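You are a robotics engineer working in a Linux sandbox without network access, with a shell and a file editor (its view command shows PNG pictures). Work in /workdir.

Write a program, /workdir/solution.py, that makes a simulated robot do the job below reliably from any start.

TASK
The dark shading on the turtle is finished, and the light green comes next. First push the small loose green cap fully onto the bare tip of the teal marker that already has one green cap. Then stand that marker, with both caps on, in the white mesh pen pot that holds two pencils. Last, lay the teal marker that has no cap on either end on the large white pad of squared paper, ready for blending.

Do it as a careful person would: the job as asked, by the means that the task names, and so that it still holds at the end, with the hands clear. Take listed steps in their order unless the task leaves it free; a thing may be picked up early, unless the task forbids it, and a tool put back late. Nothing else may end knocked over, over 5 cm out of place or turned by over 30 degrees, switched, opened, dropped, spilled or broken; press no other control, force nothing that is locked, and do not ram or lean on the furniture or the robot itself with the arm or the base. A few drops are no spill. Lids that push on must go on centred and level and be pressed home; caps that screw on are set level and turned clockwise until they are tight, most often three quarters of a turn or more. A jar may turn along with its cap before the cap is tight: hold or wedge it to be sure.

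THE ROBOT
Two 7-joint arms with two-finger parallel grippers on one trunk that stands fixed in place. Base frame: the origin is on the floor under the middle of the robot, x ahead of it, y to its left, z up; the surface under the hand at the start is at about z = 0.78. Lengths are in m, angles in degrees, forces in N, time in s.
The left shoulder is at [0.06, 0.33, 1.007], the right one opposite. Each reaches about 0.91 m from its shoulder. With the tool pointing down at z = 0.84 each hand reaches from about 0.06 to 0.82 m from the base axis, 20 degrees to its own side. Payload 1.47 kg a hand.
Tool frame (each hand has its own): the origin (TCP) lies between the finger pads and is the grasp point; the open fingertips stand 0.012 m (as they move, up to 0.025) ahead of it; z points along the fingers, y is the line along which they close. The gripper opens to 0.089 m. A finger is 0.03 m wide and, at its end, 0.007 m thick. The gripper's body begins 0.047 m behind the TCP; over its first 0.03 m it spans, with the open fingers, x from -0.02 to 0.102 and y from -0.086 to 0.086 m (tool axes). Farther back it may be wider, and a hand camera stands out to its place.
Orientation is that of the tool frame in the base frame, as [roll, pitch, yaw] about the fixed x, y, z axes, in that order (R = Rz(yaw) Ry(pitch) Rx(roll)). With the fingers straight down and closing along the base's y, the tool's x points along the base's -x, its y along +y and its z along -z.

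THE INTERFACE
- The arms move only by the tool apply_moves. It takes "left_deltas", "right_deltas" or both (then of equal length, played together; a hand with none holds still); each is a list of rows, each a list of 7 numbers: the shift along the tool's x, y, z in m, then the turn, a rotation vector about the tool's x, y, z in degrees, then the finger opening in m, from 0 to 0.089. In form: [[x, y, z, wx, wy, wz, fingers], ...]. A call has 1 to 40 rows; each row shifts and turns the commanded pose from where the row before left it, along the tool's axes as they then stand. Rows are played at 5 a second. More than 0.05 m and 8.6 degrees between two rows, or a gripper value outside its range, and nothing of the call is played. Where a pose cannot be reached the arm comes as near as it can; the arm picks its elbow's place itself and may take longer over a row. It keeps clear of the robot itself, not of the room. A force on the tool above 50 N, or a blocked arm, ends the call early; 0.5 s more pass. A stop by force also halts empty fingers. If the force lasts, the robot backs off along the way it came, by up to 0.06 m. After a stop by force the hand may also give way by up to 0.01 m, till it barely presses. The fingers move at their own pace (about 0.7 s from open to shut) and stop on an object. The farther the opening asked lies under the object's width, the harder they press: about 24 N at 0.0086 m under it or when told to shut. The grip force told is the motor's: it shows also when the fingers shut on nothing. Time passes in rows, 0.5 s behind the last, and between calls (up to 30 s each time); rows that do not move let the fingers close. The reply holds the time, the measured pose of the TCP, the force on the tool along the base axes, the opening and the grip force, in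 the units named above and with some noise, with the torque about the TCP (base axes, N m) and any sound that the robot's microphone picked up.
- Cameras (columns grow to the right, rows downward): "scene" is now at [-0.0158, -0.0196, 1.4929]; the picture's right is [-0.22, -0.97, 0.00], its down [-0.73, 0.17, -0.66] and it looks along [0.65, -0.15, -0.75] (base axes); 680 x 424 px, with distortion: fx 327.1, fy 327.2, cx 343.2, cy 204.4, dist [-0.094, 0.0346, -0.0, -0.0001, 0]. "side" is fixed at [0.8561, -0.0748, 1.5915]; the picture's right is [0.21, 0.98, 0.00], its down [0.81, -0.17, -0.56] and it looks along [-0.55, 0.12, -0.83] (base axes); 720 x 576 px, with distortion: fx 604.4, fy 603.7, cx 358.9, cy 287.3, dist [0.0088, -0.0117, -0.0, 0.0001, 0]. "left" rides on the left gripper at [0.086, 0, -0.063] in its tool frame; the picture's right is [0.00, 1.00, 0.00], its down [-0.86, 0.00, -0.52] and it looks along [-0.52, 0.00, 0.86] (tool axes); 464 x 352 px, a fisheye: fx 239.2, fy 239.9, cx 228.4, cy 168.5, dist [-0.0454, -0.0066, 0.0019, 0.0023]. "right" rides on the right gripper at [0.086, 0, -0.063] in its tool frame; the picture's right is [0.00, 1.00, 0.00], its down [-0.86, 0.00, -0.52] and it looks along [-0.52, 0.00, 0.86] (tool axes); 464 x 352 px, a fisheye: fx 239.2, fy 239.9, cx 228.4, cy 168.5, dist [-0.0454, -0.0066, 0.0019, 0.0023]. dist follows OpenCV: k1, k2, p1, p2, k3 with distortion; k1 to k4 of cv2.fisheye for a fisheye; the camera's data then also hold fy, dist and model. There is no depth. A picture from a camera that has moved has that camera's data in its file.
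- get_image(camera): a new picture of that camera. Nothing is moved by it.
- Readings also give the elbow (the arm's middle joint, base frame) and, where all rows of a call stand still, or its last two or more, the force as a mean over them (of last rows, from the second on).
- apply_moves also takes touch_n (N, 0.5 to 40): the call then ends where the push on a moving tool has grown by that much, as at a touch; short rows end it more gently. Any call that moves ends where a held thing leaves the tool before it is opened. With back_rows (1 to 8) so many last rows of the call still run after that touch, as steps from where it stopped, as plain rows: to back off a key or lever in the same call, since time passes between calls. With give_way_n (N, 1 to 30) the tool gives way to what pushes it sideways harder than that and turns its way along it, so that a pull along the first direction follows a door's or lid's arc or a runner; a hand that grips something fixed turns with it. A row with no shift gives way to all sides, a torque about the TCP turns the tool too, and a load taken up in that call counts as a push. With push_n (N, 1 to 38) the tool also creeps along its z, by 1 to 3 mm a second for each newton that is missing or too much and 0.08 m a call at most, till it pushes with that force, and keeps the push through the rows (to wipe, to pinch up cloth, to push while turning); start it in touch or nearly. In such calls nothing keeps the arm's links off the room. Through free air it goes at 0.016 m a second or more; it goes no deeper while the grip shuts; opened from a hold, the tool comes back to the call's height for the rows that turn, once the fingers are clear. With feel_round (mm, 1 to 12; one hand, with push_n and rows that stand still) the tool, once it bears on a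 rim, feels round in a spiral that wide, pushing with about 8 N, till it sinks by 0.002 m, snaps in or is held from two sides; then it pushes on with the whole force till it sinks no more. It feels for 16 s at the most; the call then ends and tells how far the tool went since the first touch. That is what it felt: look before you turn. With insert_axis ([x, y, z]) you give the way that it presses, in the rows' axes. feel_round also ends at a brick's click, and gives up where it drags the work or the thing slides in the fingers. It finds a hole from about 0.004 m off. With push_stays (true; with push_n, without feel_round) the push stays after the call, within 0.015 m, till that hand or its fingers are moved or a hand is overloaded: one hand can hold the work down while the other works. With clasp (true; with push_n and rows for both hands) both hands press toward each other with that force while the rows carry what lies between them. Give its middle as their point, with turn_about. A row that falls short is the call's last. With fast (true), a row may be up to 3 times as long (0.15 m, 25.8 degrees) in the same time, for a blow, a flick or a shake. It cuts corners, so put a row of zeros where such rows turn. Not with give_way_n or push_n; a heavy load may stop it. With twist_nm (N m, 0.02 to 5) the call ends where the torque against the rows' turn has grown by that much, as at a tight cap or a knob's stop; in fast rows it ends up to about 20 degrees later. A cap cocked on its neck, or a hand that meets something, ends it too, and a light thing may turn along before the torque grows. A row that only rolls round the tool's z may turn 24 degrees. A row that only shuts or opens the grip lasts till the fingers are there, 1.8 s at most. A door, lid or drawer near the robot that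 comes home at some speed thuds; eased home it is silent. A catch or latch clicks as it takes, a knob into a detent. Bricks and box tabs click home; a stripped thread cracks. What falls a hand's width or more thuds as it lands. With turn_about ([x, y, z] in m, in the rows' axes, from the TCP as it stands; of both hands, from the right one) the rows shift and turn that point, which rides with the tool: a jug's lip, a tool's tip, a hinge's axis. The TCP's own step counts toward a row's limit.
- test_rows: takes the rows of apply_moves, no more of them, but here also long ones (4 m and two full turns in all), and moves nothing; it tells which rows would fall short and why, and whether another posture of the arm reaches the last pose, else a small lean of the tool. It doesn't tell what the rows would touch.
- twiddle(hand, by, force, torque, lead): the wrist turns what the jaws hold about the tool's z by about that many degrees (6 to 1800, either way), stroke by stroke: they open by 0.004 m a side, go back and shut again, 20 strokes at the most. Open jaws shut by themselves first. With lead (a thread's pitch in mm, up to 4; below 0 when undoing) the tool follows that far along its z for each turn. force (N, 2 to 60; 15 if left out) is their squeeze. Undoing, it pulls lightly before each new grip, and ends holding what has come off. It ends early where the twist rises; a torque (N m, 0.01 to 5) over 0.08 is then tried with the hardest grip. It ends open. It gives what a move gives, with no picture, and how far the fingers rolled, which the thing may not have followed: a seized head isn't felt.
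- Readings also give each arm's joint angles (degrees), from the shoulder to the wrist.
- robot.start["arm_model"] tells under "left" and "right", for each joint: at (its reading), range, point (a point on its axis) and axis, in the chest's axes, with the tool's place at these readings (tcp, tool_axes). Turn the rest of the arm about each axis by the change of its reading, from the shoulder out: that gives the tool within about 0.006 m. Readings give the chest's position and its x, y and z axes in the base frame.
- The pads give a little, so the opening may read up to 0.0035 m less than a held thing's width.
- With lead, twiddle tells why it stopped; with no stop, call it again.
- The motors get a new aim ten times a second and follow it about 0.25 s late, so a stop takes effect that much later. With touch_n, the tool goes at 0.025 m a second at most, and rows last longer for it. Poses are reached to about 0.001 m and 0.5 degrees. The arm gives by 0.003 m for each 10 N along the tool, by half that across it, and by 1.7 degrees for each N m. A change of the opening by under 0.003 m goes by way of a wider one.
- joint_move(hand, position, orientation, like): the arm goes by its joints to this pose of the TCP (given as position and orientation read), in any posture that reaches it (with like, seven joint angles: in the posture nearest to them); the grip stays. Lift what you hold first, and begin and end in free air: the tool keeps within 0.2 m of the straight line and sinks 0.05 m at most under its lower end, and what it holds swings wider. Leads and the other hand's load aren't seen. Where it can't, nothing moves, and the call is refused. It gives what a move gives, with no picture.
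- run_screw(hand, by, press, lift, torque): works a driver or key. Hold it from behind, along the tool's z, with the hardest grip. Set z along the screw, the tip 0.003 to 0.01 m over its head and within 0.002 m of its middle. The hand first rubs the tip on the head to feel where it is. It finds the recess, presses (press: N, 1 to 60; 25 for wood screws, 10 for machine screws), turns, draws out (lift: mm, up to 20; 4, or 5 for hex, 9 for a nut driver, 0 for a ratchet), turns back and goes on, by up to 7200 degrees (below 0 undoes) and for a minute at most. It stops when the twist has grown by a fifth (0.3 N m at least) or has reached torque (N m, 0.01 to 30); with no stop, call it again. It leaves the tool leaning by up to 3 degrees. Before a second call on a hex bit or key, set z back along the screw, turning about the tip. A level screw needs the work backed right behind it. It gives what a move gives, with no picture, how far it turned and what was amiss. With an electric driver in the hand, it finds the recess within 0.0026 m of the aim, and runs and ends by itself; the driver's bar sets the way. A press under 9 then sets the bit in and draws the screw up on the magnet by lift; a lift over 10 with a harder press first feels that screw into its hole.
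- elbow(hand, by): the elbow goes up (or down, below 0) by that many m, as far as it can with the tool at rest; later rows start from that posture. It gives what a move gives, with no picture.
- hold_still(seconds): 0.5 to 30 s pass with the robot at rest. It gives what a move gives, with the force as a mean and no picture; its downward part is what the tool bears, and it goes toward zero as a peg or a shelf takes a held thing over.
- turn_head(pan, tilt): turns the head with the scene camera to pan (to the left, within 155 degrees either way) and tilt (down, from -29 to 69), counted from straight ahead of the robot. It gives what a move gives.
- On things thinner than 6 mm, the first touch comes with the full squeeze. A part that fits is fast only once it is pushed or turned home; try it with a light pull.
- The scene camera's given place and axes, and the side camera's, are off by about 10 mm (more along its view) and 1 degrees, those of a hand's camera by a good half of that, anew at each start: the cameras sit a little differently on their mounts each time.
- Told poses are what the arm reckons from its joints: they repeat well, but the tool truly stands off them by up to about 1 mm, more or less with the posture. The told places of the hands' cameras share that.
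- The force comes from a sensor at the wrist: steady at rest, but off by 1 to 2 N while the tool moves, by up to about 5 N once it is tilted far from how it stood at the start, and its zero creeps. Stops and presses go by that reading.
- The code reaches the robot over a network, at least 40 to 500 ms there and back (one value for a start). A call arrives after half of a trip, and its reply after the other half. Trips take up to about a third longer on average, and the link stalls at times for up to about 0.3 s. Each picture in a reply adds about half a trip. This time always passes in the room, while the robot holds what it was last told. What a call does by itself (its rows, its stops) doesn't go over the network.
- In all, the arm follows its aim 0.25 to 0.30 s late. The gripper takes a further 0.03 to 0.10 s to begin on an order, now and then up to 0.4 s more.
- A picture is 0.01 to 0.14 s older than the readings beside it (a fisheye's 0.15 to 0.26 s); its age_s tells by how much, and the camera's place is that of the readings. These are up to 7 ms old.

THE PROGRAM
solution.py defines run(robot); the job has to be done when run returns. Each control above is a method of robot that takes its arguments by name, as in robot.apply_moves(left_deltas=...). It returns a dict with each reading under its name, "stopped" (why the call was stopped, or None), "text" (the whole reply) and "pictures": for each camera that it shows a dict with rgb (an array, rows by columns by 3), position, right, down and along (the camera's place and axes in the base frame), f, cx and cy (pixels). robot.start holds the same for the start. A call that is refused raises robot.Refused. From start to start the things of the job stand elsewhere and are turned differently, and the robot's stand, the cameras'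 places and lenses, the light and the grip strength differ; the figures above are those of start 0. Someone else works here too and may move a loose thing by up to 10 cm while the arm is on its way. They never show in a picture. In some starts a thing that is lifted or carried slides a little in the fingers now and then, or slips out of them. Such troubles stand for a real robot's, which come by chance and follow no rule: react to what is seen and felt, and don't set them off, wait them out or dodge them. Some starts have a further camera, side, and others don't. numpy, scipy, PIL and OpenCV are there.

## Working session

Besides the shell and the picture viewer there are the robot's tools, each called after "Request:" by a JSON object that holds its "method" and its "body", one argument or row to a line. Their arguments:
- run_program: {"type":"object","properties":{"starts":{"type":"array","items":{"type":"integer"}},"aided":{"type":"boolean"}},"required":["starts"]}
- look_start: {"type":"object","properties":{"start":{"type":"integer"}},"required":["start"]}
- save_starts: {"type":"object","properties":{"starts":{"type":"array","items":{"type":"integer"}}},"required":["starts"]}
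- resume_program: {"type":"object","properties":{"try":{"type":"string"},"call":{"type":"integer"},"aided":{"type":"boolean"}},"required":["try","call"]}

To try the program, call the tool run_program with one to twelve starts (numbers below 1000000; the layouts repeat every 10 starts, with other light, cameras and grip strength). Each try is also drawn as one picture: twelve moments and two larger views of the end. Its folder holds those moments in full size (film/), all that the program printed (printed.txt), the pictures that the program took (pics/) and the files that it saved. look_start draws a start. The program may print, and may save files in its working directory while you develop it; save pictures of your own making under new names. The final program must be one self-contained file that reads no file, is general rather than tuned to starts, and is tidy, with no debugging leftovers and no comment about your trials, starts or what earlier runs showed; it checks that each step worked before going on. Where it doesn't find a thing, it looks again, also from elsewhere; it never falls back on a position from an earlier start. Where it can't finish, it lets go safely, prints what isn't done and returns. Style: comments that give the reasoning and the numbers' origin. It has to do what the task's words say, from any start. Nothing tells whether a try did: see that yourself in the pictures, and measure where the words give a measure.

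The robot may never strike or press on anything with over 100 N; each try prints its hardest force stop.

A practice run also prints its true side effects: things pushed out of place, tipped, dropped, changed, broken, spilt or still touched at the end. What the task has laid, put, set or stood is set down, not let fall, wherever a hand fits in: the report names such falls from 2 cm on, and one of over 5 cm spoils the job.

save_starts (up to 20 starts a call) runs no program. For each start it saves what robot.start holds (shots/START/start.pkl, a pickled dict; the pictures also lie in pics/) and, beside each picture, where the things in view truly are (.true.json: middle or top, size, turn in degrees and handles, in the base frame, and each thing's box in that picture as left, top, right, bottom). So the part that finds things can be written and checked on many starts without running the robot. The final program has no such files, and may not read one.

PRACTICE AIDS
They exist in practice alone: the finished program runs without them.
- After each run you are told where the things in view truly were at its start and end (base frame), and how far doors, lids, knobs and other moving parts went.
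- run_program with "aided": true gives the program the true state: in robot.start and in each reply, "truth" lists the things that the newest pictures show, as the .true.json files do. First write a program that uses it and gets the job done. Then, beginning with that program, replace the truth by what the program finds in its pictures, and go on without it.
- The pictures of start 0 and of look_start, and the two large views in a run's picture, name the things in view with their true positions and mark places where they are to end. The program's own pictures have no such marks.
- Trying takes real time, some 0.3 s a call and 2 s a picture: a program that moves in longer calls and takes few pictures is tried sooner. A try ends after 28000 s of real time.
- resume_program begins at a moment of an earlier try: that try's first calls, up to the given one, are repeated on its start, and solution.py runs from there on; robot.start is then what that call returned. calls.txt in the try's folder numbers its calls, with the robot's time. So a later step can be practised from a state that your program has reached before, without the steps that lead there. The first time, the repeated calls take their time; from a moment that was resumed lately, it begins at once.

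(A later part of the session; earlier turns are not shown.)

```bash
cd /workdir && cat src/d_see.py src/e_arm.py
```

```text
# ---------------------------------------------------------------- finding things in pictures

def locate(thing, view, table, near=None, reach=0.15):
    """The few likeliest poses of a thing on the table, if need be only within reach of a point, as
    (score, support, pose), the best first. Support is what the pictures before this one add to it."""
    def support(poses):
        return sum(0.5 * thing.score(poses, earlier) / len(thing.views) for earlier in thing.views)

    def both(poses):
        return thing.score(poses, view) + support(poses)

    poses = thing.guesses(view, table)
    if thing.pose is not None:
        poses = np.concatenate([poses, [thing.pose]])
    if near is not None:
        poses = poses[np.linalg.norm((apply(poses, [thing.middle])[:, 0] - near)[:, :2], axis=1) < reach]
    middles = apply(poses, [thing.middle])[:, 0]
    scores = np.concatenate([[]] + [thing.score(poses[i:i + 2000], view) for i in range(0, len(poses), 2000)])
    found = []
    while len(found) < 6 and scores.max(initial=0) > 0.15:
        i = scores.argmax()
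        alike = (np.linalg.norm(middles - middles[i], axis=1) < 0.03) & (poses[:, :3, 2] @ poses[i, :3, 2] > 0.5)
        starts = poses[np.argsort(-scores * alike)[:min(100, alike.sum())]]
        total, T = climb(both, starts[both(starts).argmax()], thing.middle, EZ, 0.004, thing.play)
        own = thing.score(T[None], view)[0]
        found.append((own, total - own, T))
        scores[alike] = 0
    return sorted(found, key=lambda option: -option[0] - option[1])


def edges_near(pen, T, view, reach):
    """Where the picture has the edges of a pen that is about at pose T, to a quarter of a pixel: the
    points of its outline that have one within reach pixels, the edges' pixels and the way outward."""
    points, outward, colour, _ = pen.outline(T[None], view)
    rim = apply(T, points[0])
    pixels = view.project(rim)
    normal = unit(view.project(apply(T, points[0] + outward[0] * 0.001)) - pixels)
    offsets = np.arange(-reach, reach + 0.1, 0.25)

    def across(image, by):
        return pick(image, pixels[:, None] + normal[:, None] * (offsets + by)[:, None])

    # The colour classes tell which edge is the pen's; the steepest change of the plain picture tells where it is.
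    inside, outside = (across(view.colours, by)[np.arange(len(colour)), :, colour] for by in (-1.5, 2.5))
    merit = np.linalg.norm(across(view.rgb, 0.7) - across(view.rgb, -0.7), axis=-1) * np.minimum(2 * inside, 1) * (1 - outside)
    best = merit.argmax(1)
    good = (merit.max(1) > 8) & (best > 0) & (best < len(offsets) - 1) & view.shows(rim + unit(view.pose[:3, 3] - rim) * 0.003)
    return points[0, good], (pixels + normal * offsets[best, None])[good], normal[good]


def fit_outlines(pens, views, reach=6):
    """Poses that lay the outlines of pens exactly on the edges in the views, which are up to reach pixels
    away. Each comes as (pen, some axes, how far it is likely to be shifted along and turned about these)."""
    # After calibration each view may still be off by 0.4 mm and 0.1 degrees, and blur moves its edges by up to half a pixel.
    spread = np.concatenate([play for *_, play in pens] + [[0.0004] * 3 + [0.002] * 3 + [0.4]] * len(views))
    x = np.zeros(len(spread))

    def poses(x):
        return [axes @ nudge(x[6 * i:]) @ inverse(axes) @ pen.pose for i, (pen, axes, _) in enumerate(pens)]

    def misses(x):
        Ts, slack, found = poses(x), x[6 * len(pens):].reshape(-1, 7), []
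        for (i, k), (points, pixels, normal) in zip(pairs, edges):
            T = views[k].pose @ nudge(slack[k]) @ inverse(views[k].pose) @ Ts[i]
            found.append(np.sum((views[k].project(apply(T, points)) - pixels) * normal, 1) + slack[k, 6])
        return np.concatenate(found)

    pairs = list(itertools.product(range(len(pens)), range(len(views))))
    for pixels in np.geomspace(reach, 2, 7):
        edges = [edges_near(pens[i][0], poses(x)[i], views[k], pixels) for i, k in pairs]
        x = robust_fit(lambda v: misses(v) / (0.3 * pixels), x, spread, 1, 3)
    return poses(x)


# ---------------------------------------------------------------- hands and their moves

OPEN = 0.089
FINGERTIP = 0.0255  # how far the ends of nearly shut fingers stand ahead of the TCP
EASY_POSTURE = [45, -15, -30, 110, -5, 70, -100]  # elbow up and a little outward, as the arms mostly start
ROW_SHIFT, ROW_TURN = 0.035, 8  # brisk, yet under the limits of a row


class Mishap(Exception):
    """A step went wrong in a way that a fresh look and another go may mend."""


def line(start, goal, step=ROW_SHIFT):
    """Poses one row apart from start (left out) to goal."""
    far, angle = difference(start, goal)
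    count = int(max(far / step, angle / ROW_TURN)) + 1
    spin = Rotation.from_matrix(start[:3, :3].T @ goal[:3, :3]).as_rotvec()
    return [shift((goal - start)[:3, 3] * s) @ start @ nudge([0, 0, 0, *spin * s]) for s in np.arange(1, count + 1) / count]


def gripper_balls(opening):
    """Rows of x, y, z, radius that cover a gripper, its camera and its wrist, in the tool's axes."""
    balls = [(0.09, 0, -0.075, 0.033), (0.06, 0, -0.105, 0.025), (0, 0, -0.18, 0.05), (0, 0, -0.24, 0.055)]
    for side in (1, -1):
        y = side * opening / 2
        balls += [(x, y + side * 0.004, z, 0.0045) for x in (-0.011, 0, 0.011) for z in (0.021, 0.011, 0)]
        balls += [(0, y + side * 0.008, -0.014, 0.016), (0, y + side * 0.02, -0.034, 0.018),
                  (0, y * 0.7 + side * 0.032, -0.058, 0.02), (0, side * 0.022, -0.098, 0.042), (0, side * 0.015, -0.135, 0.045)]
    return np.array(balls)


def gripper_screens(T, width):
    """Boxes round the body, the fingers and their links of a gripper at pose T, for View."""
    screens = [(T, (-0.042, -0.05, -0.35), (0.042, 0.05, -0.048))]
    for side in (1, -1):
        y = side * width / 2
        screens += [(T, (-0.015, y, -0.014), (0.015, y + side * 0.012, FINGERTIP)),
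                    (T, (-0.019, y + side * 0.004, -0.04), (0.019, y + side * 0.03, -0.014)),
                    (T, (-0.019, side * 0.006, -0.08), (0.019, y + side * 0.045, -0.035))]
    return screens


class Hand:
    def __init__(self, name, start):
        self.name, self.side = name, 1 if name == "left" else -1
        self.chain = Chain(start["arm_model"][name], pose(np.transpose(start["chest axes"]), start["chest position"]))
        self.opening = OPEN  # as last asked for
        self.mount = np.eye(4)
        self.load, self.hold = None, None  # the thing held, and its pose in the tool's axes
        # Beside the head camera's view of the table, above everything on it, and with the wrist mid-range.
        self.rest = downward([0.30, self.side * 0.58, 1.05], self.side * 70)
        self.read(start)

    def read(self, reply):
        angles = Rotation.from_euler("xyz", reply[self.name + "_orientation"], degrees=True)
        self.pose = pose(angles.as_matrix(), reply[self.name + "_position"])
        self.joints = np.array(reply[self.name + "_joint angles"])
        self.width = reply[self.name + "_gripper_width"]
        self.force = np.array(reply.get(self.name + "_mean force", reply[self.name + "_ft_force"]))
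        if self.load:
            self.load.pose = self.pose @ self.hold

    def own_balls(self):
        if not self.load:
            return gripper_balls(self.opening)
        return np.vstack([gripper_balls(2 * HALF), move_balls(self.hold, self.load.own_balls())])

    def strain(self, poses):
        return self.chain.solve(poses, self.joints)[1]


def gaps(poses, own, others):
    """For each pose, the least gap between the balls carried along at it and the other balls."""
    found = np.full(len(poses), np.inf)
    if len(others):
        for i, T in enumerate(poses):
            found[i] = (cdist(apply(T, own[:, :3]), others[:, :3]) - own[:, 3:] - others[:, 3]).min()
    return found


def lowest(poses, own):
    """For each pose, the height of the lowest point of the balls carried along at it."""
    poses = np.asarray(poses)
    return (poses[:, 2, :3] @ own[:, :3].T - own[:, 3]).min(1) + poses[:, 2, 3]


class Rig:
    """The robot: keeps its readings, moves its hands round the known things, takes pictures."""

    def __init__(self, robot, things):
        self.robot, self.things = robot, things
        self.hands = [Hand(name, robot.start) for name in ("left", "right")]
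        self.table = 0.78  # as told; calibration measures it
        self.heard = ""

    def other(self, hand):
        return self.hands[1 - self.hands.index(hand)]

    def call(self, control, **arguments):
        try:
            reply = getattr(self.robot, control)(**arguments)
        except self.robot.Refused as refusal:
            raise Mishap(f"{control} was refused: {refusal}")
        self.heard += str(reply.get("heard", ""))
        for hand in self.hands:
            hand.read(reply)
        # Fingers that were told to shut come together when what they held is gone.
        lost = [hand for hand in self.hands if hand.load and hand.width < HALF]
        names = " and ".join(hand.load.name for hand in lost)
        for hand in lost:
            hand.load.pose, hand.load = None, None
        if lost:
            raise Mishap(f"{names} slipped out of the fingers")
        return reply

    def look(self, hand):
        return View(self.robot.get_image(camera=hand.name)["pictures"][hand.name], hand.mount)

    def play(self, paths, step=ROW_SHIFT, **options):
        """Takes hands through lists of poses, together. Tells whether that was stopped on the way."""
        rows = {}
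        for hand, path in paths.items():
            poses = [hand.pose]
            for goal in path:
                poses += line(poses[-1], goal, step) if not np.allclose(poses[-1], goal) else []
            moves = [inverse(A) @ B for A, B in zip(poses, poses[1:])]
            rows[hand] = [[*D[:3, 3], *Rotation.from_matrix(D[:3, :3]).as_rotvec(degrees=True)] for D in moves]
        # Two still rows outlast the arm's lag and a picture's age, and give a steady force.
        count = max(map(len, rows.values())) + 2
        for first in range(0, count, 40):
            deltas = {hand.name + "_deltas": [[*map(float, row), hand.opening] for row in (own + [[0] * 6] * count)[first:min(first + 40, count)]]
                      for hand, own in rows.items()}
            if self.call("apply_moves", **deltas, **options)["stopped"]:
                return True
        return False

    def move(self, paths, **options):
        """The same through free air, where each hand has to arrive."""
        stopped = self.play(paths, **options)
        for hand, path in paths.items():
            far, angle = difference(hand.pose, path[-1])
            if stopped or far > 0.005 or angle > 3:
                raise Mishap(f"the {hand.name} hand didn't get where it should")

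    def feel(self, hand, goal, force):
        """Creeps toward goal; tells whether the hand met something. Rows of 2 mm keep that gentle."""
        return self.play({hand: [goal]}, step=0.002, touch_n=force)

    def set_fingers(self, hand, opening):
        hand.opening = opening
        self.call("apply_moves", **{hand.name + "_deltas": [[0] * 6 + [opening]] * 3})

    def obstacles(self, *but):
        """The balls of the things that stand or lie on the table."""
        held = [hand.load for hand in self.hands]
        return np.vstack([np.zeros((0, 4))] + [thing.balls() for thing in self.things if thing.pose is not None and thing not in held and thing not in but])

    def route(self, hand, goal):
        """A path to goal, and how far it keeps from the things and from the other hand."""
        other, own = self.other(hand), hand.own_balls()
        others = np.vstack([self.obstacles(), move_balls(other.pose, other.own_balls())])

        def room(poses):
            # Flat clutter (stamps, boxes) is under 0.025 high; it isn't looked for but passed over.
            return np.minimum(gaps(poses, own, others), lowest(poses, own) - self.table - 0.025).min()

        # The tool's attitude follows the joints on their way, so that the wrist never winds past its end.
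        joints = hand.chain.solve([goal], hand.joints)[0][0]
        count = int(max(np.abs(joints - hand.joints).max() / 7, difference(hand.pose, goal)[0] / 0.03)) + 2
        swing = hand.chain.forward(np.radians(np.linspace(hand.joints, joints, count)))[0]
        # A load goes as low as it safely can, so it hasn't far to fall; an empty hand that goes far stays high.
        heights = self.table + np.arange(0.24 if not hand.load and difference(hand.pose, goal)[0] > 0.15 else 0, 0.37, 0.04)
        tops = []
        for T in (hand.pose, goal):
            above = T[2, 3] + np.arange(0, 0.4, 0.02)
            tops.append(above[np.isfinite(hand.strain([shift(EZ * (z - T[2, 3] + 0.02)) @ T for z in above]))].max(initial=0))
        wanted, options = min(0.025, room([hand.pose, goal]) - 0.002), []
        for height in heights:
            A, B = [shift(EZ * max(0, min(height, top) - T[2, 3])) @ T for T, top in zip((hand.pose, goal), tops)]
            across = [pose(T[:3, :3], at) for T, at in zip(swing, np.linspace(A[:3, 3], B[:3, 3], count))]
            path = line(hand.pose, A) + across[1:-1] + [B] + line(B, goal)
            options.append((min(room(path) - wanted, 0), -height, path))
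        short, _, path = max(options, key=lambda option: option[:2])
        return path, min(gaps(path, own, move_balls(other.pose, other.own_balls()))), short

    def go(self, hand, goal):
        """Takes a hand to goal, after taking the other out of the way if need be."""
        path, beside, short = self.route(hand, goal)
        other = self.other(hand)
        if beside < 0.02:
            self.withdraw(other)
            path, beside, short = self.route(hand, goal)
        if short < -0.015:
            raise Mishap(f"there is no clear way for the {hand.name} hand")
        self.move({hand: path})

    def withdraw(self, hand):
        """Takes a hand to its side; with a load it stays low and over the table."""
        goal = downward([0.42, hand.side * 0.42, self.table + 0.2], hand.side * 90) if hand.load else hand.rest
        path = self.route(hand, goal)[0]
        hand.opening = hand.opening if hand.load else OPEN
        self.move({hand: path})
```

```bash
cd /workdir && cat src/f_job.py
```

```text
# ---------------------------------------------------------------- the job

def standing(pen):
    return abs(pen.pose[2, 2]) > 0.7


class Job:
    def __init__(self, robot):
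        self.marker = Pen("the capped marker", FINE_CAP + BARREL + BRUSH_END)
        self.cap = Pen("the loose cap", CAP_PARTS)
        self.bare = Pen("the marker without caps", FINE_END + BARREL + BRUSH_END)
        self.pot, self.pad = Pot(), Pad()
        self.rig = Rig(robot, [self.marker, self.cap, self.bare, self.pot, self.pad])
        self.hands = self.rig.hands
        self.capped = self.stood = self.laid = False

    # ------------------------------------------------------------ getting ready, finding things

    def unwind(self, hand):
        """Takes an empty hand to rest by its joints, which also puts the elbow and wrist as Chain expects."""
        self.rig.move({hand: [shift(EZ * max(0, hand.rest[2, 3] - hand.pose[2, 3])) @ hand.pose]})
        self.rig.call("joint_move", hand=hand.name, position=hand.rest[:3, 3].tolist(),
                      orientation=Rotation.from_matrix(hand.rest[:3, :3]).as_euler("xyz", degrees=True).tolist(),
                      like=hand.chain.solve([hand.rest], EASY_POSTURE)[0][0].tolist())

    def get_ready(self):
        rig = self.rig
        for hand in self.hands:
            self.unwind(hand)
        self.survey(rig.things)
        # Views of one stretch of table from places and angles far apart: (x, y, height, yaw, lean).
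        spots = [(0.40, 0.40, 0.24, 60, (10, -15)), (0.42, 0.20, 0.24, 130, (20, 20)),
                 (0.56, 0.24, 0.22, 90, (-20, 10)), (0.52, 0.34, 0.22, 30, (-15, -10))]
        groups = [[] for _ in self.hands]
        for x, y, height, yaw, lean in spots:
            rig.move({hand: rig.route(hand, downward([x, hand.side * y, rig.table + height], hand.side * yaw, (lean[0], hand.side * lean[1])))[0]
                      for hand in self.hands})
            for hand, group in zip(self.hands, groups):
                group.append(rig.look(hand))
        mounts, rig.table, agreed = calibrate(groups, rig.table)
        print("calibration", rig.table, agreed)
        for hand, mount in zip(self.hands, mounts):
            hand.mount = mount

    def look_over(self, hand, point, height):
        """A picture from a place where the hand has the point well in view, or None if it can't get there."""
        yaws = np.arange(0, 360, 30)
        # The middle of the unhidden part of the picture is 0.3 of the camera's height ahead of the camera.
        goals = [downward([*point[:2], self.rig.table + height] - heading(yaw) * (0.3 * height - 0.067 + back), yaw)
                 for yaw in yaws for back in (0, 0.08, 0.16)]
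        cost = hand.strain(goals) + np.tile([0, 0.5, 1], len(yaws)) + [difference(hand.pose, T)[1] / 400 for T in goals]
        if np.isinf(cost.min()):
            return None
        self.rig.go(hand, goals[cost.argmin()])
        return self.rig.look(hand)

    def need(self, thing):
        if thing.pose is None:
            self.search(thing)

    # ------------------------------------------------------------ picking up

    def grasps(self, pen):
        """Tool poses that take hold of a pen or cap where it is, and how awkward each hold is."""
        origin, axis, side = pen.pose[:3, 3], pen.pose[:3, 2], pen.pose[:3, 1]
        options = []  # (where the fingertips end, the line they close along, lean toward the camera's side, cost)
        if standing(pen):
            # The fingers take the upper half, so the cameras see the half with the mouth.
            top = apply(pen.pose, [0, 0, max(pen.ends, key=lambda z: z * axis[2])])
            leans = (0, 15, 30, 45) if axis[2] > 0 else (45,)
            options = [(top - EZ * 0.019, apply(turn(EZ, spin), side), lean, lean / 60) for spin in (0, 90, 180, 270) for lean in leans]
        else:
            across = unit(np.cross(axis, EZ))  # puts the camera on the side that the axis points to
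            if pen is self.cap:  # leaning toward the mouth leaves room for the other hand
                spots = [(0.022, -1, lean, 0) for lean in (40, 30)]
            elif pen is self.bare:
                spots = [(-BARREL_LENGTH / 2, way, lean, abs(lean) / 30) for way in (1, -1) for lean in (0, 15, 30, -10)]
            elif self.capped:  # by an end, leaning so that the gripper stays above the pot's rim
                spots = [(z, way, lean, 0) for z, way in ((0.012, -1), (-0.012 - BARREL_LENGTH, 1)) for lean in (45, 35)]
            else:  # near the tip, yet far enough that the fingers don't hide it
                spots = [(-0.034, way, lean, abs(lean) / 30 + (way < 0) * 2) for way in (1, -1) for lean in (0, 15, 30, -10)]
            for z, way, lean, cost in spots:
                # The lower corner of a finger ends 2 mm above what the thing lies on.
                tips = origin + axis * z + EZ * (0.002 - HALF + 0.013 * abs(np.sin(np.radians(lean))))
                options.append((tips, across * way, lean, cost))
        poses = [frame(tips, -EZ, y) @ turn(EY, lean) @ shift(-EZ * FINGERTIP) for tips, y, lean, _ in options]
        return poses, np.array([option[3] for option in options], float)

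    def best_grasp(self, hand, pen, then=()):
        """The best grasp for this hand and its cost; then are poses of which the thing is to reach one."""
        poses, cost = self.grasps(pen)
        before = [T @ shift(-EZ * STAND_OFF) for T in poses]
        room = np.minimum(*[gaps(at, gripper_balls(GAPE), self.rig.obstacles(pen)) for at in (poses, before)])
        cost += hand.strain(poses) + hand.strain(before) + crowding(room)
        if len(then):
            cost += [min(10, hand.strain([goal @ inverse(pen.pose) @ T for goal in then]).min()) for T in poses]
        return poses[cost.argmin()], cost.min()

    def pick_up(self, hand, pen, then=()):
        rig = self.rig
        for _ in range(5):
            self.need(pen)
            grasp, cost = self.best_grasp(hand, pen, then)
            if np.isinf(cost):
                raise Mishap(f"the {hand.name} hand can't take {pen.name} where it is")
            hand.opening = 0.06
            rig.go(hand, grasp @ shift(-EZ * STAND_OFF))
            if not self.find_again(hand, pen):
                continue
            planned, (grasp, cost) = grasp, self.best_grasp(hand, pen, then)
            far, angle = difference(planned, grasp)
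            if far < 0.012 and angle < 12 and np.isfinite(cost):
                break
        else:
            raise Mishap(f"{pen.name} doesn't stay in view")
        hand.opening = GAPE
        above = grasp @ shift(-EZ * STAND_OFF)
        rig.move({hand: [above, grasp @ shift(-EZ * 0.035)]})
        if rig.feel(hand, grasp, 3):
            rig.move({hand: [shift(EZ * 0.001) @ hand.pose]})
        seen = pen.pose
        if difference(hand.pose, grasp)[0] > 0.005 or not self.sight(pen, [rig.look(hand)]) or not same_place(seen, pen.pose):
            rig.move({hand: [above]})
            raise Mishap(f"{pen.name} isn't between the fingers")
        rig.set_fingers(hand, 0)
        if abs(hand.width - 2 * HALF) > 0.003:
            rig.set_fingers(hand, GAPE)
            rig.move({hand: [above]})
            raise Mishap(f"the fingers missed {pen.name}")
        hand.load, hand.hold = pen, centred(inverse(hand.pose) @ pen.pose)
        rig.move({hand: [shift(EZ * 0.004) @ grasp, shift(EZ * 0.004) @ grasp @ shift(-EZ * 0.04)]}, step=0.015)

    def fetch(self, hand, pen, then=()):
        """Gets a thing into this hand, by way of the other one and the table if it is out of reach."""
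        if hand.load is pen:
            return
        other = self.rig.other(hand)
        if other.load is pen:
            self.put_down(other)
        self.need(pen)
        if np.isinf(self.best_grasp(hand, pen)[1]):
            self.put_down(other)
            self.pick_up(other, pen)
            self.put_down(other)
        self.put_down(hand)
        self.pick_up(hand, pen, then)

    # ------------------------------------------------------------ setting down

    def best_place(self, hand, places, cost):
        """Of poses for the held thing, the one that suits the hand best; None if it reaches none."""
        poses = [T @ inverse(hand.hold) for T in places]
        fingers = gripper_balls(2 * HALF + SLACK)
        cost = cost + hand.strain(poses) + crowding(gaps(poses, fingers, self.rig.obstacles()))
        cost[lowest(poses, fingers) < self.rig.table - 0.001] = np.inf
        return places[cost.argmin()] if np.isfinite(cost.min()) else None

    def lower(self, hand, place):
        """Lowers the held thing until it bears on something, and tells whether that is about at place."""
        goal = place @ inverse(hand.hold)
        self.rig.feel(hand, shift(-EZ * 0.008) @ goal, 2.5)
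        return hand.pose[2, 3] - goal[2, 3] < 0.007

    def let_go(self, hand):
        """Takes the push off, opens just enough and draws the fingers straight back."""
        rig = self.rig
        pen, hand.load = hand.load, None
        rig.set_fingers(hand, 2 * HALF + SLACK)
        rig.move({hand: [hand.pose @ shift(-EZ * STAND_OFF)]}, step=0.015)

    def put_down(self, hand):
        """Sets what the hand holds on a free spot of the table which both hands reach."""
        if not hand.load:
            return
        rig, pen = self.rig, hand.load
        places = []
        for x, y, yaw in itertools.product((0.36, 0.44, 0.52), np.arange(-0.1, 0.31, 0.08), np.arange(0, 360, 45)):
            places += [frame([x, y, rig.table + HALF], heading(yaw), heading(yaw + way)) @ shift(-EZ * np.mean(pen.ends)) for way in (90, -90)]
            places.append(frame([x, y, rig.table - pen.ends[0]], EZ, heading(yaw)))
        cost = np.array([(T[2, 2] > 0.5) * (pen is not self.cap) * 20 + abs(T[1, 3]) * 5 for T in places], float)
        cost += crowding(gaps(places, pen.own_balls(), rig.obstacles()) - 0.04)
        place = self.best_place(hand, places, cost)
        if place is None:
            raise Mishap(f"there is no place to put {pen.name} down")
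        rig.go(hand, shift(EZ * 0.03) @ place @ inverse(hand.hold))
        if not self.lower(hand, place):
            raise Mishap(f"{pen.name} met something on its way down")
        self.let_go(hand)

    # ------------------------------------------------------------ step 1: the cap

    def meeting(self, holder, capper):
        """Where the marker is best held out, and how the cap is turned about it."""
        rig = self.rig
        places = [frame([x, y, rig.table + z], heading(way) * np.cos(rise) + EZ * np.sin(rise), heading(way + 90)) @ turn(EZ, roll)
                  for x, y, z in itertools.product((0.42, 0.50), (-0.08, 0.02, 0.10, 0.18), (0.11, 0.15))
                  for way in capper.side * np.array([60, 90, 120]) for rise in np.radians([0, 15, 30, 45])
                  for roll in (0, 40, -40, 180, 220, 140)]

        def cost(hand, poses):
            own = hand.own_balls()
            room = np.minimum(gaps(poses, own, rig.obstacles()) - 0.02, lowest(poses, own) - rig.table - 0.03)
            tilt = np.arccos(np.clip(-np.array(poses)[:, 2, 2], -1, 1))
            return hand.strain(poses) + crowding(room) + 0.3 * tilt ** 2

        first = cost(holder, [T @ inverse(holder.hold) for T in places])
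        options = [(i, turn(EZ, roll)) for i in np.argsort(first)[:400] for roll in (0, 90, 180, 270)]
        total = np.array([first[i] + 3 * places[i][2, 3] for i, _ in options])
        for gap in (0, APART):
            total += cost(capper, [places[i] @ shift(EZ * gap) @ roll @ inverse(capper.hold) for i, roll in options]) / 2
        for k, (i, roll) in enumerate(options[:4]):
            between = holder.hold @ roll @ inverse(capper.hold)
            # With the two pairs of fingers crosswise, each camera sees the error that the other can't.
            total[k::4] += crowding(gaps([between], capper.own_balls()[:GRIPPER], holder.own_balls()[:GRIPPER]))[0] + abs(between[1, 1])
        if np.isinf(total.min()):
            return None
        i, roll = options[total.argmin()]
        return places[i], roll

    def cap_marker(self):
        rig, marker, cap = self.rig, self.marker, self.cap
        for thing in (marker, cap, self.pot):
            self.need(thing)
        if not any(hand.load for hand in self.hands):
            over_pot = [downward(self.pot.pose[:3, 3] + EZ * 0.25, yaw) for yaw in (0, 90, 180, 270)]
            cost = [min(10, self.best_grasp(hand, marker)[1]) + min(10, self.best_grasp(rig.other(hand), cap)[1])
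                    + min(30, rig.other(hand).strain(over_pot).min()) + (hand.side < 0) for hand in self.hands]
            self.holder = self.hands[np.argmin(cost)]
        holder, capper = self.holder, rig.other(self.holder)
        self.fetch(holder, marker)
        self.fetch(capper, cap)
        if holder.load is not marker:
            raise Mishap("the marker had to be put down to pass the cap over")
        self.check_holds([holder, capper])
        plan = self.meeting(holder, capper)
        if plan is None:
            self.put_down(capper)
            self.put_down(holder)
            raise Mishap("tip and cap can't be brought together as they are held")
        place, roll = plan

        def capper_at(gap):
            return marker.pose @ shift(EZ * gap) @ roll @ inverse(capper.hold)

        rig.go(holder, place @ inverse(holder.hold))
        rig.go(capper, capper_at(APART))
        # Look and correct till the mouth is on the marker's axis, just ahead of the tip.
        for _ in range(6):
            self.check_holds([holder, capper])
            goal = capper_at(TIP_LENGTH + 0.005)
            far, angle = difference(cap.pose, goal @ capper.hold)
            print("align", round(far * 1e3, 1), round(angle, 1))
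            if far < 0.001 and angle < 1:
                break
            rig.move({capper: [goal]}, step=0.01)
        rig.heard = ""
        touched = rig.feel(capper, capper_at(-0.004), 4)
        gap = (inverse(marker.pose) @ cap.pose)[2, 3]
        print("touch", touched, round(gap * 1e3, 1), capper.force, rig.heard)
        if touched and gap < 0.007:
            rig.feel(capper, capper_at(-0.018), 12)
            print("press", round((inverse(marker.pose) @ cap.pose)[2, 3] * 1e3, 1), capper.force, rig.heard)
        rig.move({capper: [capper_at(gap)]}, step=0.003)
        print("relax", round((inverse(marker.pose) @ cap.pose)[2, 3] * 1e3, 1), capper.force, rig.heard)
        if "snap" not in rig.heard:
            rig.move({capper: [capper_at(APART)]}, step=0.005)
            raise Mishap("the cap didn't go on")
        rig.look(holder), rig.look(capper)
        marker.parts, self.capped = FINE_CAP + BARREL + CAP_PARTS, True
        capper.load, capper.hold, cap.pose = marker, capper.hold @ inverse(roll), None
        self.let_go(holder)
        rig.look(holder)

    # ------------------------------------------------------------ step 2: the pot

    def places_in_pot(self, end_up=(1, -1)):
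        """Poses of the marker upright in the pot, in the room on either side of the pencils."""
        pot, low, high = self.pot, *self.marker.ends
        spots = heading(np.arange(0, 360, 10))[:, None] * np.arange(0.012, 0.028, 0.002)[:, None]
        spots = spots.reshape(-1, 3)
        room = POT_RADIUS - np.linalg.norm(spots, axis=1)
        for foot, top in pot.pencils:
            room = np.minimum(room, to_segment(spots, foot * [1, 1, 0], top * [1, 1, 0]) - PENCIL_RADIUS)
        along = unit((pot.pencils[0][1] - pot.pencils[0][0]) * [1, 1, 0])
        side = np.cross(EZ, along)
        places, cost = [], []
        for way in (1, -1):
            best = np.argmax(np.where(spots @ side * way > 0, room - 0.05 * np.abs(spots @ along), -1))
            for up, spin in itertools.product(end_up, (0, 90, 180, 270)):
                foot = spots[best] + EZ * (POT_FLOOR + (-low if up > 0 else high))
                places.append(pot.pose @ frame(foot, EZ * up, apply(turn(EZ, spin), side)))
                cost.append((0.016 - room[best]) / 0.005)
        return places, np.array(cost)

    def stand_marker(self):
        rig, marker = self.rig, self.marker
        self.need(self.pot)
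        self.need(marker)
        hand = self.take(marker, self.places_in_pot()[0])
        for _ in range(6):
            self.need(self.pot)
            place = self.best_place(hand, *self.places_in_pot())
            if place is None:
                self.put_down(hand)
                raise Mishap(f"the {hand.name} hand can't reach into the pot")
            above = shift(EZ * (POT_HEIGHT + 0.012)) @ place @ inverse(hand.hold)
            far, angle = difference(hand.pose, above)
            if far < 0.004 and angle < 3:
                break
            rig.go(hand, above)
            self.check_holds([hand])
            self.find_again(hand, self.pot)
        else:
            raise Mishap("the pot doesn't stay in view")
        rig.move({hand: [above]})
        if not self.lower(hand, place):
            rig.move({hand: [above]}, step=0.01)
            raise Mishap("the marker met something on its way into the pot")
        rig.look(hand)
        self.let_go(hand)
        rig.look(hand)
        self.stood = True

    # ------------------------------------------------------------ step 3: the pad

    def places_on_pad(self):
        """Poses of the marker flat on the pad, and a cost for coming near its edges or the card."""
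        pad, z = self.pad, np.linspace(*self.bare.ends, 9)
        grid = np.arange(-0.08, 0.081, 0.005)
        x, y, yaw = [a.ravel() for a in np.meshgrid(grid, grid, np.arange(0, 180, 5))]
        points = np.column_stack([x, y, 0 * x])[:, None] + heading(yaw)[:, None] * (z - z.mean())[:, None]
        edge = PAD_SIDE / 2 - np.abs(points).max((1, 2))
        room = edge
        if pad.card is not None:
            outside = np.abs(apply(inverse(pad.card), points)[..., :2]) - [CARD_LENGTH / 2, CARD_WIDTH / 2]
            room = np.minimum(edge, outside.max(2).min(1) - HALF)
        cost = (room.max() - room) / 0.005 + np.hypot(x, y) * 5
        best = [i for i in np.argsort(cost)[:60] if edge[i] > 0.008]
        places = [pad.pose @ frame([x[i], y[i], HALF], heading(yaw[i] + flip), heading(yaw[i] + flip + 90)) @ shift(-EZ * z.mean())
                  for i in best for flip in (0, 180)]
        return places, np.repeat(cost[best], 2)

    def take(self, pen, then):
        """The hand that holds the pen, after picking it up with the one that suits where it is to go."""
        for hand in self.hands:
            if hand.load is pen:
                return hand
        hand = min(self.hands, key=lambda hand: self.best_grasp(hand, pen, then)[1])
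        self.fetch(hand, pen, then)
        return hand

    def lay_marker(self):
        rig, bare = self.rig, self.bare
        self.need(self.pad)
        self.need(bare)
        hand = self.take(bare, self.places_on_pad()[0][:40])
        self.need(self.pad)
        if self.look_over(hand, self.pad.pose[:3, 3], 0.13):
            self.find_again(hand, self.pad)
        for _ in range(6):
            self.need(self.pad)
            place = self.best_place(hand, *self.places_on_pad())
            if place is None:
                self.put_down(hand)
                raise Mishap(f"the {hand.name} hand can't reach the pad")
            above = shift(EZ * 0.04) @ place @ inverse(hand.hold)
            far, angle = difference(hand.pose, above)
            if far < 0.008 and angle < 6:
                break
            rig.go(hand, above)
            self.check_holds([hand])
            self.find_again(hand, self.pad)
        else:
            raise Mishap("the pad doesn't stay in view")
        rig.move({hand: [above]})
        if not self.lower(hand, place):
            rig.move({hand: [above]}, step=0.01)
            raise Mishap("the marker met something on its way down to the pad")
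        self.let_go(hand)
        rig.look(hand)
        self.laid = True

    def carry_out(self):
        self.get_ready()
        for _ in range(12):
            try:
                if not self.capped:
                    self.cap_marker()
                if not self.stood:
                    self.stand_marker()
                if not self.laid:
                    self.lay_marker()
                break
            except Mishap as mishap:
                print("Trying again:", mishap)
        for hand in self.hands:
            self.rig.withdraw(hand)
        self.survey([])


STAND_OFF, GAPE, SLACK, APART, GRIPPER = 0.07, 0.04, 0.012, 0.055, 26


def crowding(room):
    """A cost for passing near things: none from 0.025 m on, unbearable under 0.003 m."""
    return np.where(room < 0.003, np.inf, 4 * np.maximum(0, 1 - room / 0.025) ** 2)


def same_place(A, B):
    return np.linalg.norm((A - B)[:3, 3]) < 0.006 and abs(A[:3, 2] @ B[:3, 2]) > 0.98


def centred(hold):
    """A thing's pose in the tool's axes once the flat pads have squared it up and centred it."""
    side = max((0, 1), key=lambda i: abs(hold[1, i]))
    T = frame(hold[:3, 3] * [1, 0, 1], hold[:3, 2] * [1, 0, 1], EY)
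    return max((T @ turn(EZ, roll) for roll in (0, 90, 180, 270)), key=lambda T: T[:3, 1] @ hold[:3, 1])


def run(robot):
    Job(robot).carry_out()
```

```bash
cd /workdir && cat dev/truth.py dev/log.py dev/data.py dev/show.py dev/pics.py; ls runs; ls runs/011* | head -20
```

```text
# development only: the true state stands in for the vision
_T={}
def _keep(rep):
    _T['now']=rep.get('truth') or []
def _get(name,k=0):
    f=[t for t in _T['now'] if t['name']==name and 'centre' in t]
    return f[k] if len(f)>k else None
def _dir(t,off=90):
    e=np.radians(90-t['tilt']); return heading(t['yaw']+off)*np.cos(e)+EZ*np.sin(e)
def _true_pose(job,thing):
    if thing is job.marker or thing is job.bare:
        t=_get('dark green marker' if thing is job.marker else 'light green marker')
        if not t: return None
        c=np.array(t['centre']); a=_dir(t); f=_get('dark green fine tip cap')
        if thing is job.marker and f: a=unit(c-np.array(f['centre']))
        y=np.cross(EZ,a) if abs(a[2])<0.99 else EY
        return frame(c+a*0.0298,a,y)
    if thing is job.cap:
        t=_get('dark green brush tip cap')
        if not t: return None
        a=_dir(t)
        return frame(np.array(t['centre'])-a*0.0175,a,heading(t['yaw']) if abs(a[2])>0.9 else np.cross(EZ,a))
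    if thing is job.pot:
        t=_get('pen pot')
        if not t: return None
        P=shift([*t['centre'][:2],0.78]); pens=[]
        for k in (0,1):
            p=_get('pencil',k)
            if p: 
                d=_dir(dict(yaw=p['yaw'],tilt=90-p['tilt']),0); c=np.array(p['centre'])-P[:3,3]; pens.append((c-d*0.086,c+d*0.086))
        if pens: thing.pencils=pens
        return P
    t=_get('grid paper pad')
    if not t: return None
    P=shift([*t['centre'][:2],0.784])@turn(EZ,t['yaw']); c=_get('turtle card strip')
    if c and 'corners' in c:
        K=np.array(c['corners']); e=max((K[1]-K[0],K[2]-K[1]),key=np.linalg.norm)
        thing.card=inverse(P)@frame(K.mean(0),EZ,np.cross(EZ,e))
    return P
def _look(self,hand):
    rep=self.robot.get_image(camera=hand.name); _keep(rep); return View(rep['pictures'][hand.name],hand.mount)
Rig.look=_look
def _sight(self,thing,views):
    P=_true_pose(self,thing)
    if P is None: return False
    if thing.pose is not None and np.linalg.norm((P-thing.pose)[:3,3])>0.004: print('MOVED',thing.name,np.round((P-thing.pose)[:3,3],3))
    thing.pose=P; return True
def _survey(self,things):
    self.rig.call('turn_head',pan=0,tilt=50)
    for cam in ('scene','side'):
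        if cam in self.rig.robot.start['pictures']:
            _keep(self.rig.robot.get_image(camera=cam))
            for t in things: _sight(self,t,[])
    if len(things)>1:
        _keep(self.rig.robot.start)
        for t in things:
            if t.pose is None: _sight(self,t,[])
def _search(self,thing):
    for h in self.hands: self.rig.withdraw(h)
    _survey(self,[thing])
    for h,p in ((0,(0.45,0.1)),(1,(0.45,-0.1)),(0,(0.6,0.25)),(1,(0.6,-0.05)),(0,(0.35,0.3))):
        if thing.pose is None and self.look_over(self.hands[h],p,0.2): _sight(self,thing,[])
    print('SEARCH',thing.name,None if thing.pose is None else np.round(thing.pose[:3,2:].T,3).tolist())
    if thing.pose is None: raise RuntimeError('not found')
def _find_again(self,hand,thing):
    if self.sight(thing,[self.rig.look(hand)]): return True
    thing.pose=None; return False
def _check_holds(self,hands):
    got={}
    for h in hands:
        self.rig.look(h)
        for g in hands:
            P=_true_pose(self,g.load)
            if P is not None: got[g]=P
    for h,P in got.items():
        H=inverse(h.pose)@P
        if h.load is self.cap:
            t=_get('dark green brush tip cap'); c=apply(H,[0,0,0.0175]); H=h.hold.copy(); 
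            dt=np.degrees(np.arccos((h.pose@H)[2,2]))-np.degrees(np.arccos(P[2,2]))
            if abs(dt)>1.5: print('CAP TILT',round(dt,1),t)
            H[:3,3]+=c-apply(H,[0,0,0.0175])
        H=frame(H[:3,3],H[:3,2],h.hold[:3,1])
        d=difference(h.hold,H)
        if d[0]>0.0015 or d[1]>1.5: print('SLID',h.load.name,np.round((H-h.hold)[:3,3]*1e3,1),round(d[1],1)); h.hold=centred(H); h.load.pose=h.pose@h.hold
Job.sight,Job.survey,Job.search,Job.find_again,Job.check_holds=_sight,_survey,_search,_find_again,_check_holds

import pickle as _pk
class _Log:
    "development only: keeps every reply for offline work"
    def __init__(s,r):
        s._r=r; s.start=r.start; s.Refused=r.Refused; s.items=[('start',{},r.start)]
    def __getattr__(s,n):
        f=getattr(s._r,n)
        def g(**kw):
            rep=f(**kw); s.items.append((n,kw,rep)); return rep
        return g
    def save(s): _pk.dump(s.items,open('log.pkl','wb'))
_run=run
def run(robot):
    L=_Log(robot)
    try: _run(L)
    finally: L.save()
import pickle,sys,os,numpy as np,cv2
sys.path.insert(0,'/workdir')
import glob
_src=''.join(open(f).read() for f in sorted(glob.glob('/workdir/src/*.py')))
exec(compile(_src,'all','exec'))
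def tdir(t,off=90):
    e=np.radians(90-t['tilt']); return heading(t['yaw']+off)*np.cos(e)+EZ*np.sin(e)
def true_poses(truth):
    T={}
    for t in truth or []:
        if 'centre' in t: T.setdefault(t['name'],[]).append(t)
    out={}
    for k,nm in (('M','dark green marker'),('B','light green marker')):
        if nm in T:
            t=T[nm][0]; c=np.array(t['centre']); a=tdir(t)
            if k=='M' and 'dark green fine tip cap' in T and abs(t['tilt']-90)>1: a=unit(c-T['dark green fine tip cap'][0]['centre'])
            if abs(c[2]-0.786)<0.0006: c[2]=0.7865
            out[k]=frame(c+a*0.0298,a,np.cross(EZ,a) if abs(a[2])<0.99 else heading(t['yaw']))
    if 'dark green brush tip cap' in T:
        t=T['dark green brush tip cap'][0]; a=tdir(t); out['C']=frame(np.array(t['centre'])-a*0.0175+EZ*0.0005*(t['tilt']==0),a,heading(t['yaw']) if abs(a[2])>0.9 else np.cross(EZ,a))
    if 'pen pot' in T: out['pot']=shift([*T['pen pot'][0]['centre'][:2],0.78])
    if len(T.get('pencil',[]))==2:
        out['pencils']=[]
        for p in T['pencil']:
            d=tdir(dict(yaw=p['yaw'],tilt=90-p['tilt']),0); c=np.array(p['centre']); out['pencils'].append((c-d*0.086,c+d*0.086))
    if 'grid paper pad' in T: t=T['grid paper pad'][0]; out['pad']=shift([*t['centre'][:2],0.784])@turn(EZ,t['yaw'])
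    if 'turtle card strip' in T and 'corners' in T['turtle card strip'][0]:
        K=np.array(T['turtle card strip'][0]['corners']); e=max((K[1]-K[0],K[2]-K[1]),key=np.linalg.norm); out['card']=frame(K.mean(0),EZ,np.cross(EZ,e))
    return out
class Shot: pass
def load(run):
    "every picture of a run, with calibrated view, hands' state and truth"
    L=pickle.load(open(f'/workdir/runs/{run}/log.pkl','rb'))
    f=f'/workdir/runs/{run}/mounts.pkl'
    pics=[(i,*list(r['pictures'].items())[0]) for i,(n,kw,r) in enumerate(L) if n=='get_image']
    if not os.path.exists(f):
        groups=[[View(p) for i,c,p in pics if c==h][:4] for h in('left','right')]
        pickle.dump(calibrate(groups,0.78),open(f,'wb'))
    mounts,table,_=pickle.load(open(f,'rb')); mounts=dict(zip(('left','right'),mounts))
    out=[]; known=true_poses(L[0][2].get('truth'))
    for i,(n,kw,r) in enumerate(L):
        if n!='get_image': last=r; continue
        s=Shot(); s.run,s.i=run,i; (s.cam,s.pic),=r['pictures'].items(); s.mount=mounts.get(s.cam,np.eye(4)); s.table=table
        s.tool={h:pose(Rotation.from_euler('xyz',last[h+'_orientation'],degrees=True).as_matrix(),last[h+'_position']) for h in('left','right')}
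        s.width={h:last[h+'_gripper_width'] for h in('left','right')}
        s.true=true_poses(r.get('truth')); known={**known,**s.true}; s.known=known
        s.held={}
        for k in 'MCB':
            if k in known:
                for h in ('left','right'):
                    l=apply(inverse(s.tool[h])@known[k],[0,0,0.0175 if k=='C' else -0.03])
                    if 0.008<s.width[h]<0.018 and np.linalg.norm(l)<(0.045 if k=='C' else 0.09) and abs(l[1])<0.005: s.held.setdefault(k,h)
        s.capped='M' in known and 'C' in known and np.linalg.norm((known['M']-known['C'])[:3,3])<0.005
        out.append(s)
    tint={c:wood_tint([View(s.pic,s.mount) for s in out if s.cam==c][:4 if c!='scene' else 1],table) for c in {s.cam for s in out}}
    for s in out: s.view=View(s.pic,s.mount,tint[s.cam],sum((gripper_screens(s.tool[h],s.width[h]) for h in s.tool),[]) if s.cam in s.tool else ())
    return out
RUNS=['010_start0']+[f'011_start{i}' for i in range(1,10)]

def montage(ims,cols,f='/workdir/v/m.png'):
    H=max(i.shape[0] for i in ims);W=max(i.shape[1] for i in ims)
    M=np.zeros((H*((len(ims)+cols-1)//cols),W*cols,3),np.uint8)
    for k,i in enumerate(ims): M[k//cols*H:k//cols*H+i.shape[0],k%cols*W:k%cols*W+i.shape[1]]=np.clip(i,0,255)
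    cv2.imwrite(f,M[...,::-1])
def painted(v):
    return v.colours@np.array([[0,160,255],[0,255,0],[200,200,200],[255,0,0]])
import pickle,sys,numpy as np
L=pickle.load(open(f'/workdir/runs/{sys.argv[1]}/log.pkl','rb'))
a=int(sys.argv[2]) if len(sys.argv)>2 else 0; b=int(sys.argv[3]) if len(sys.argv)>3 else len(L)
for i,(n,kw,r) in list(enumerate(L))[a:b]:
    if n=='get_image': print(i,'pic',kw['camera']); continue
    s=f"{i} {n[:5]} t{r['time_s']}"
    for h in('left','right'):
        if h+'_deltas' in kw or kw.get('hand')==h:
            s+=f" | {h[0]} n{len(kw.get(h+'_deltas',[]))} p{r[h+'_position']} q{np.round(r[h+'_joint angles']).astype(int).tolist()} w{r[h+'_gripper_width']} F{r.get(h+'_mean force',r[h+'_ft_force'])}"
    print(s.replace(', ',','),{k:v for k,v in kw.items() if k in('touch_n',)} or '',r.get('heard',''),(r['stopped'] or '')[:170])
import pickle,sys,cv2,numpy as np
# usage: pics.py out scale cols run:i,i,... ...
out,sc,cols=sys.argv[1],float(sys.argv[2]),int(sys.argv[3]); ims=[]
for a in sys.argv[4:]:
    run,idx=a.split(':'); L=pickle.load(open(f'/workdir/runs/{run}/log.pkl','rb'))
    P=[i for i,x in enumerate(L) if x[0]=='get_image']
    for i in idx.split(','):
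        i=P[int(i[1:])] if i[0]=='p' else int(i)
        (cam,p),=L[i][2]['pictures'].items()
        im=cv2.resize(np.ascontiguousarray(np.asarray(p['rgb'])[...,::-1]),None,fx=sc,fy=sc,interpolation=cv2.INTER_CUBIC if sc>1 else cv2.INTER_AREA)
        cv2.putText(im,f'{run} {i} {cam}',(4,14),0,0.45,(0,255,255),1); ims.append(im)
H=max(i.shape[0] for i in ims);W=max(i.shape[1] for i in ims)
M=np.zeros((H*((len(ims)+cols-1)//cols),W*cols,3),np.uint8)
for k,i in enumerate(ims): M[k//cols*H:k//cols*H+i.shape[0],k%cols*W:k%cols*W+i.shape[1]]=i
cv2.imwrite(out,M)
002_start0
003_start0
004_start0
005_start0
006_start0
007_start0
007_start2
007_start8
008_start0
009_start0
010_start0
011_start1
011_start2
011_start3
011_start4
011_start5
011_start6
011_start7
011_start8
011_start9
runs/011_start1:
calls.txt
film
film.png
log.pkl
mounts.pkl
pics
printed.txt
solution.py

runs/011_start2:
calls.txt
film
film.png
log.pkl
mounts.pkl
pics
printed.txt
solution.py
```

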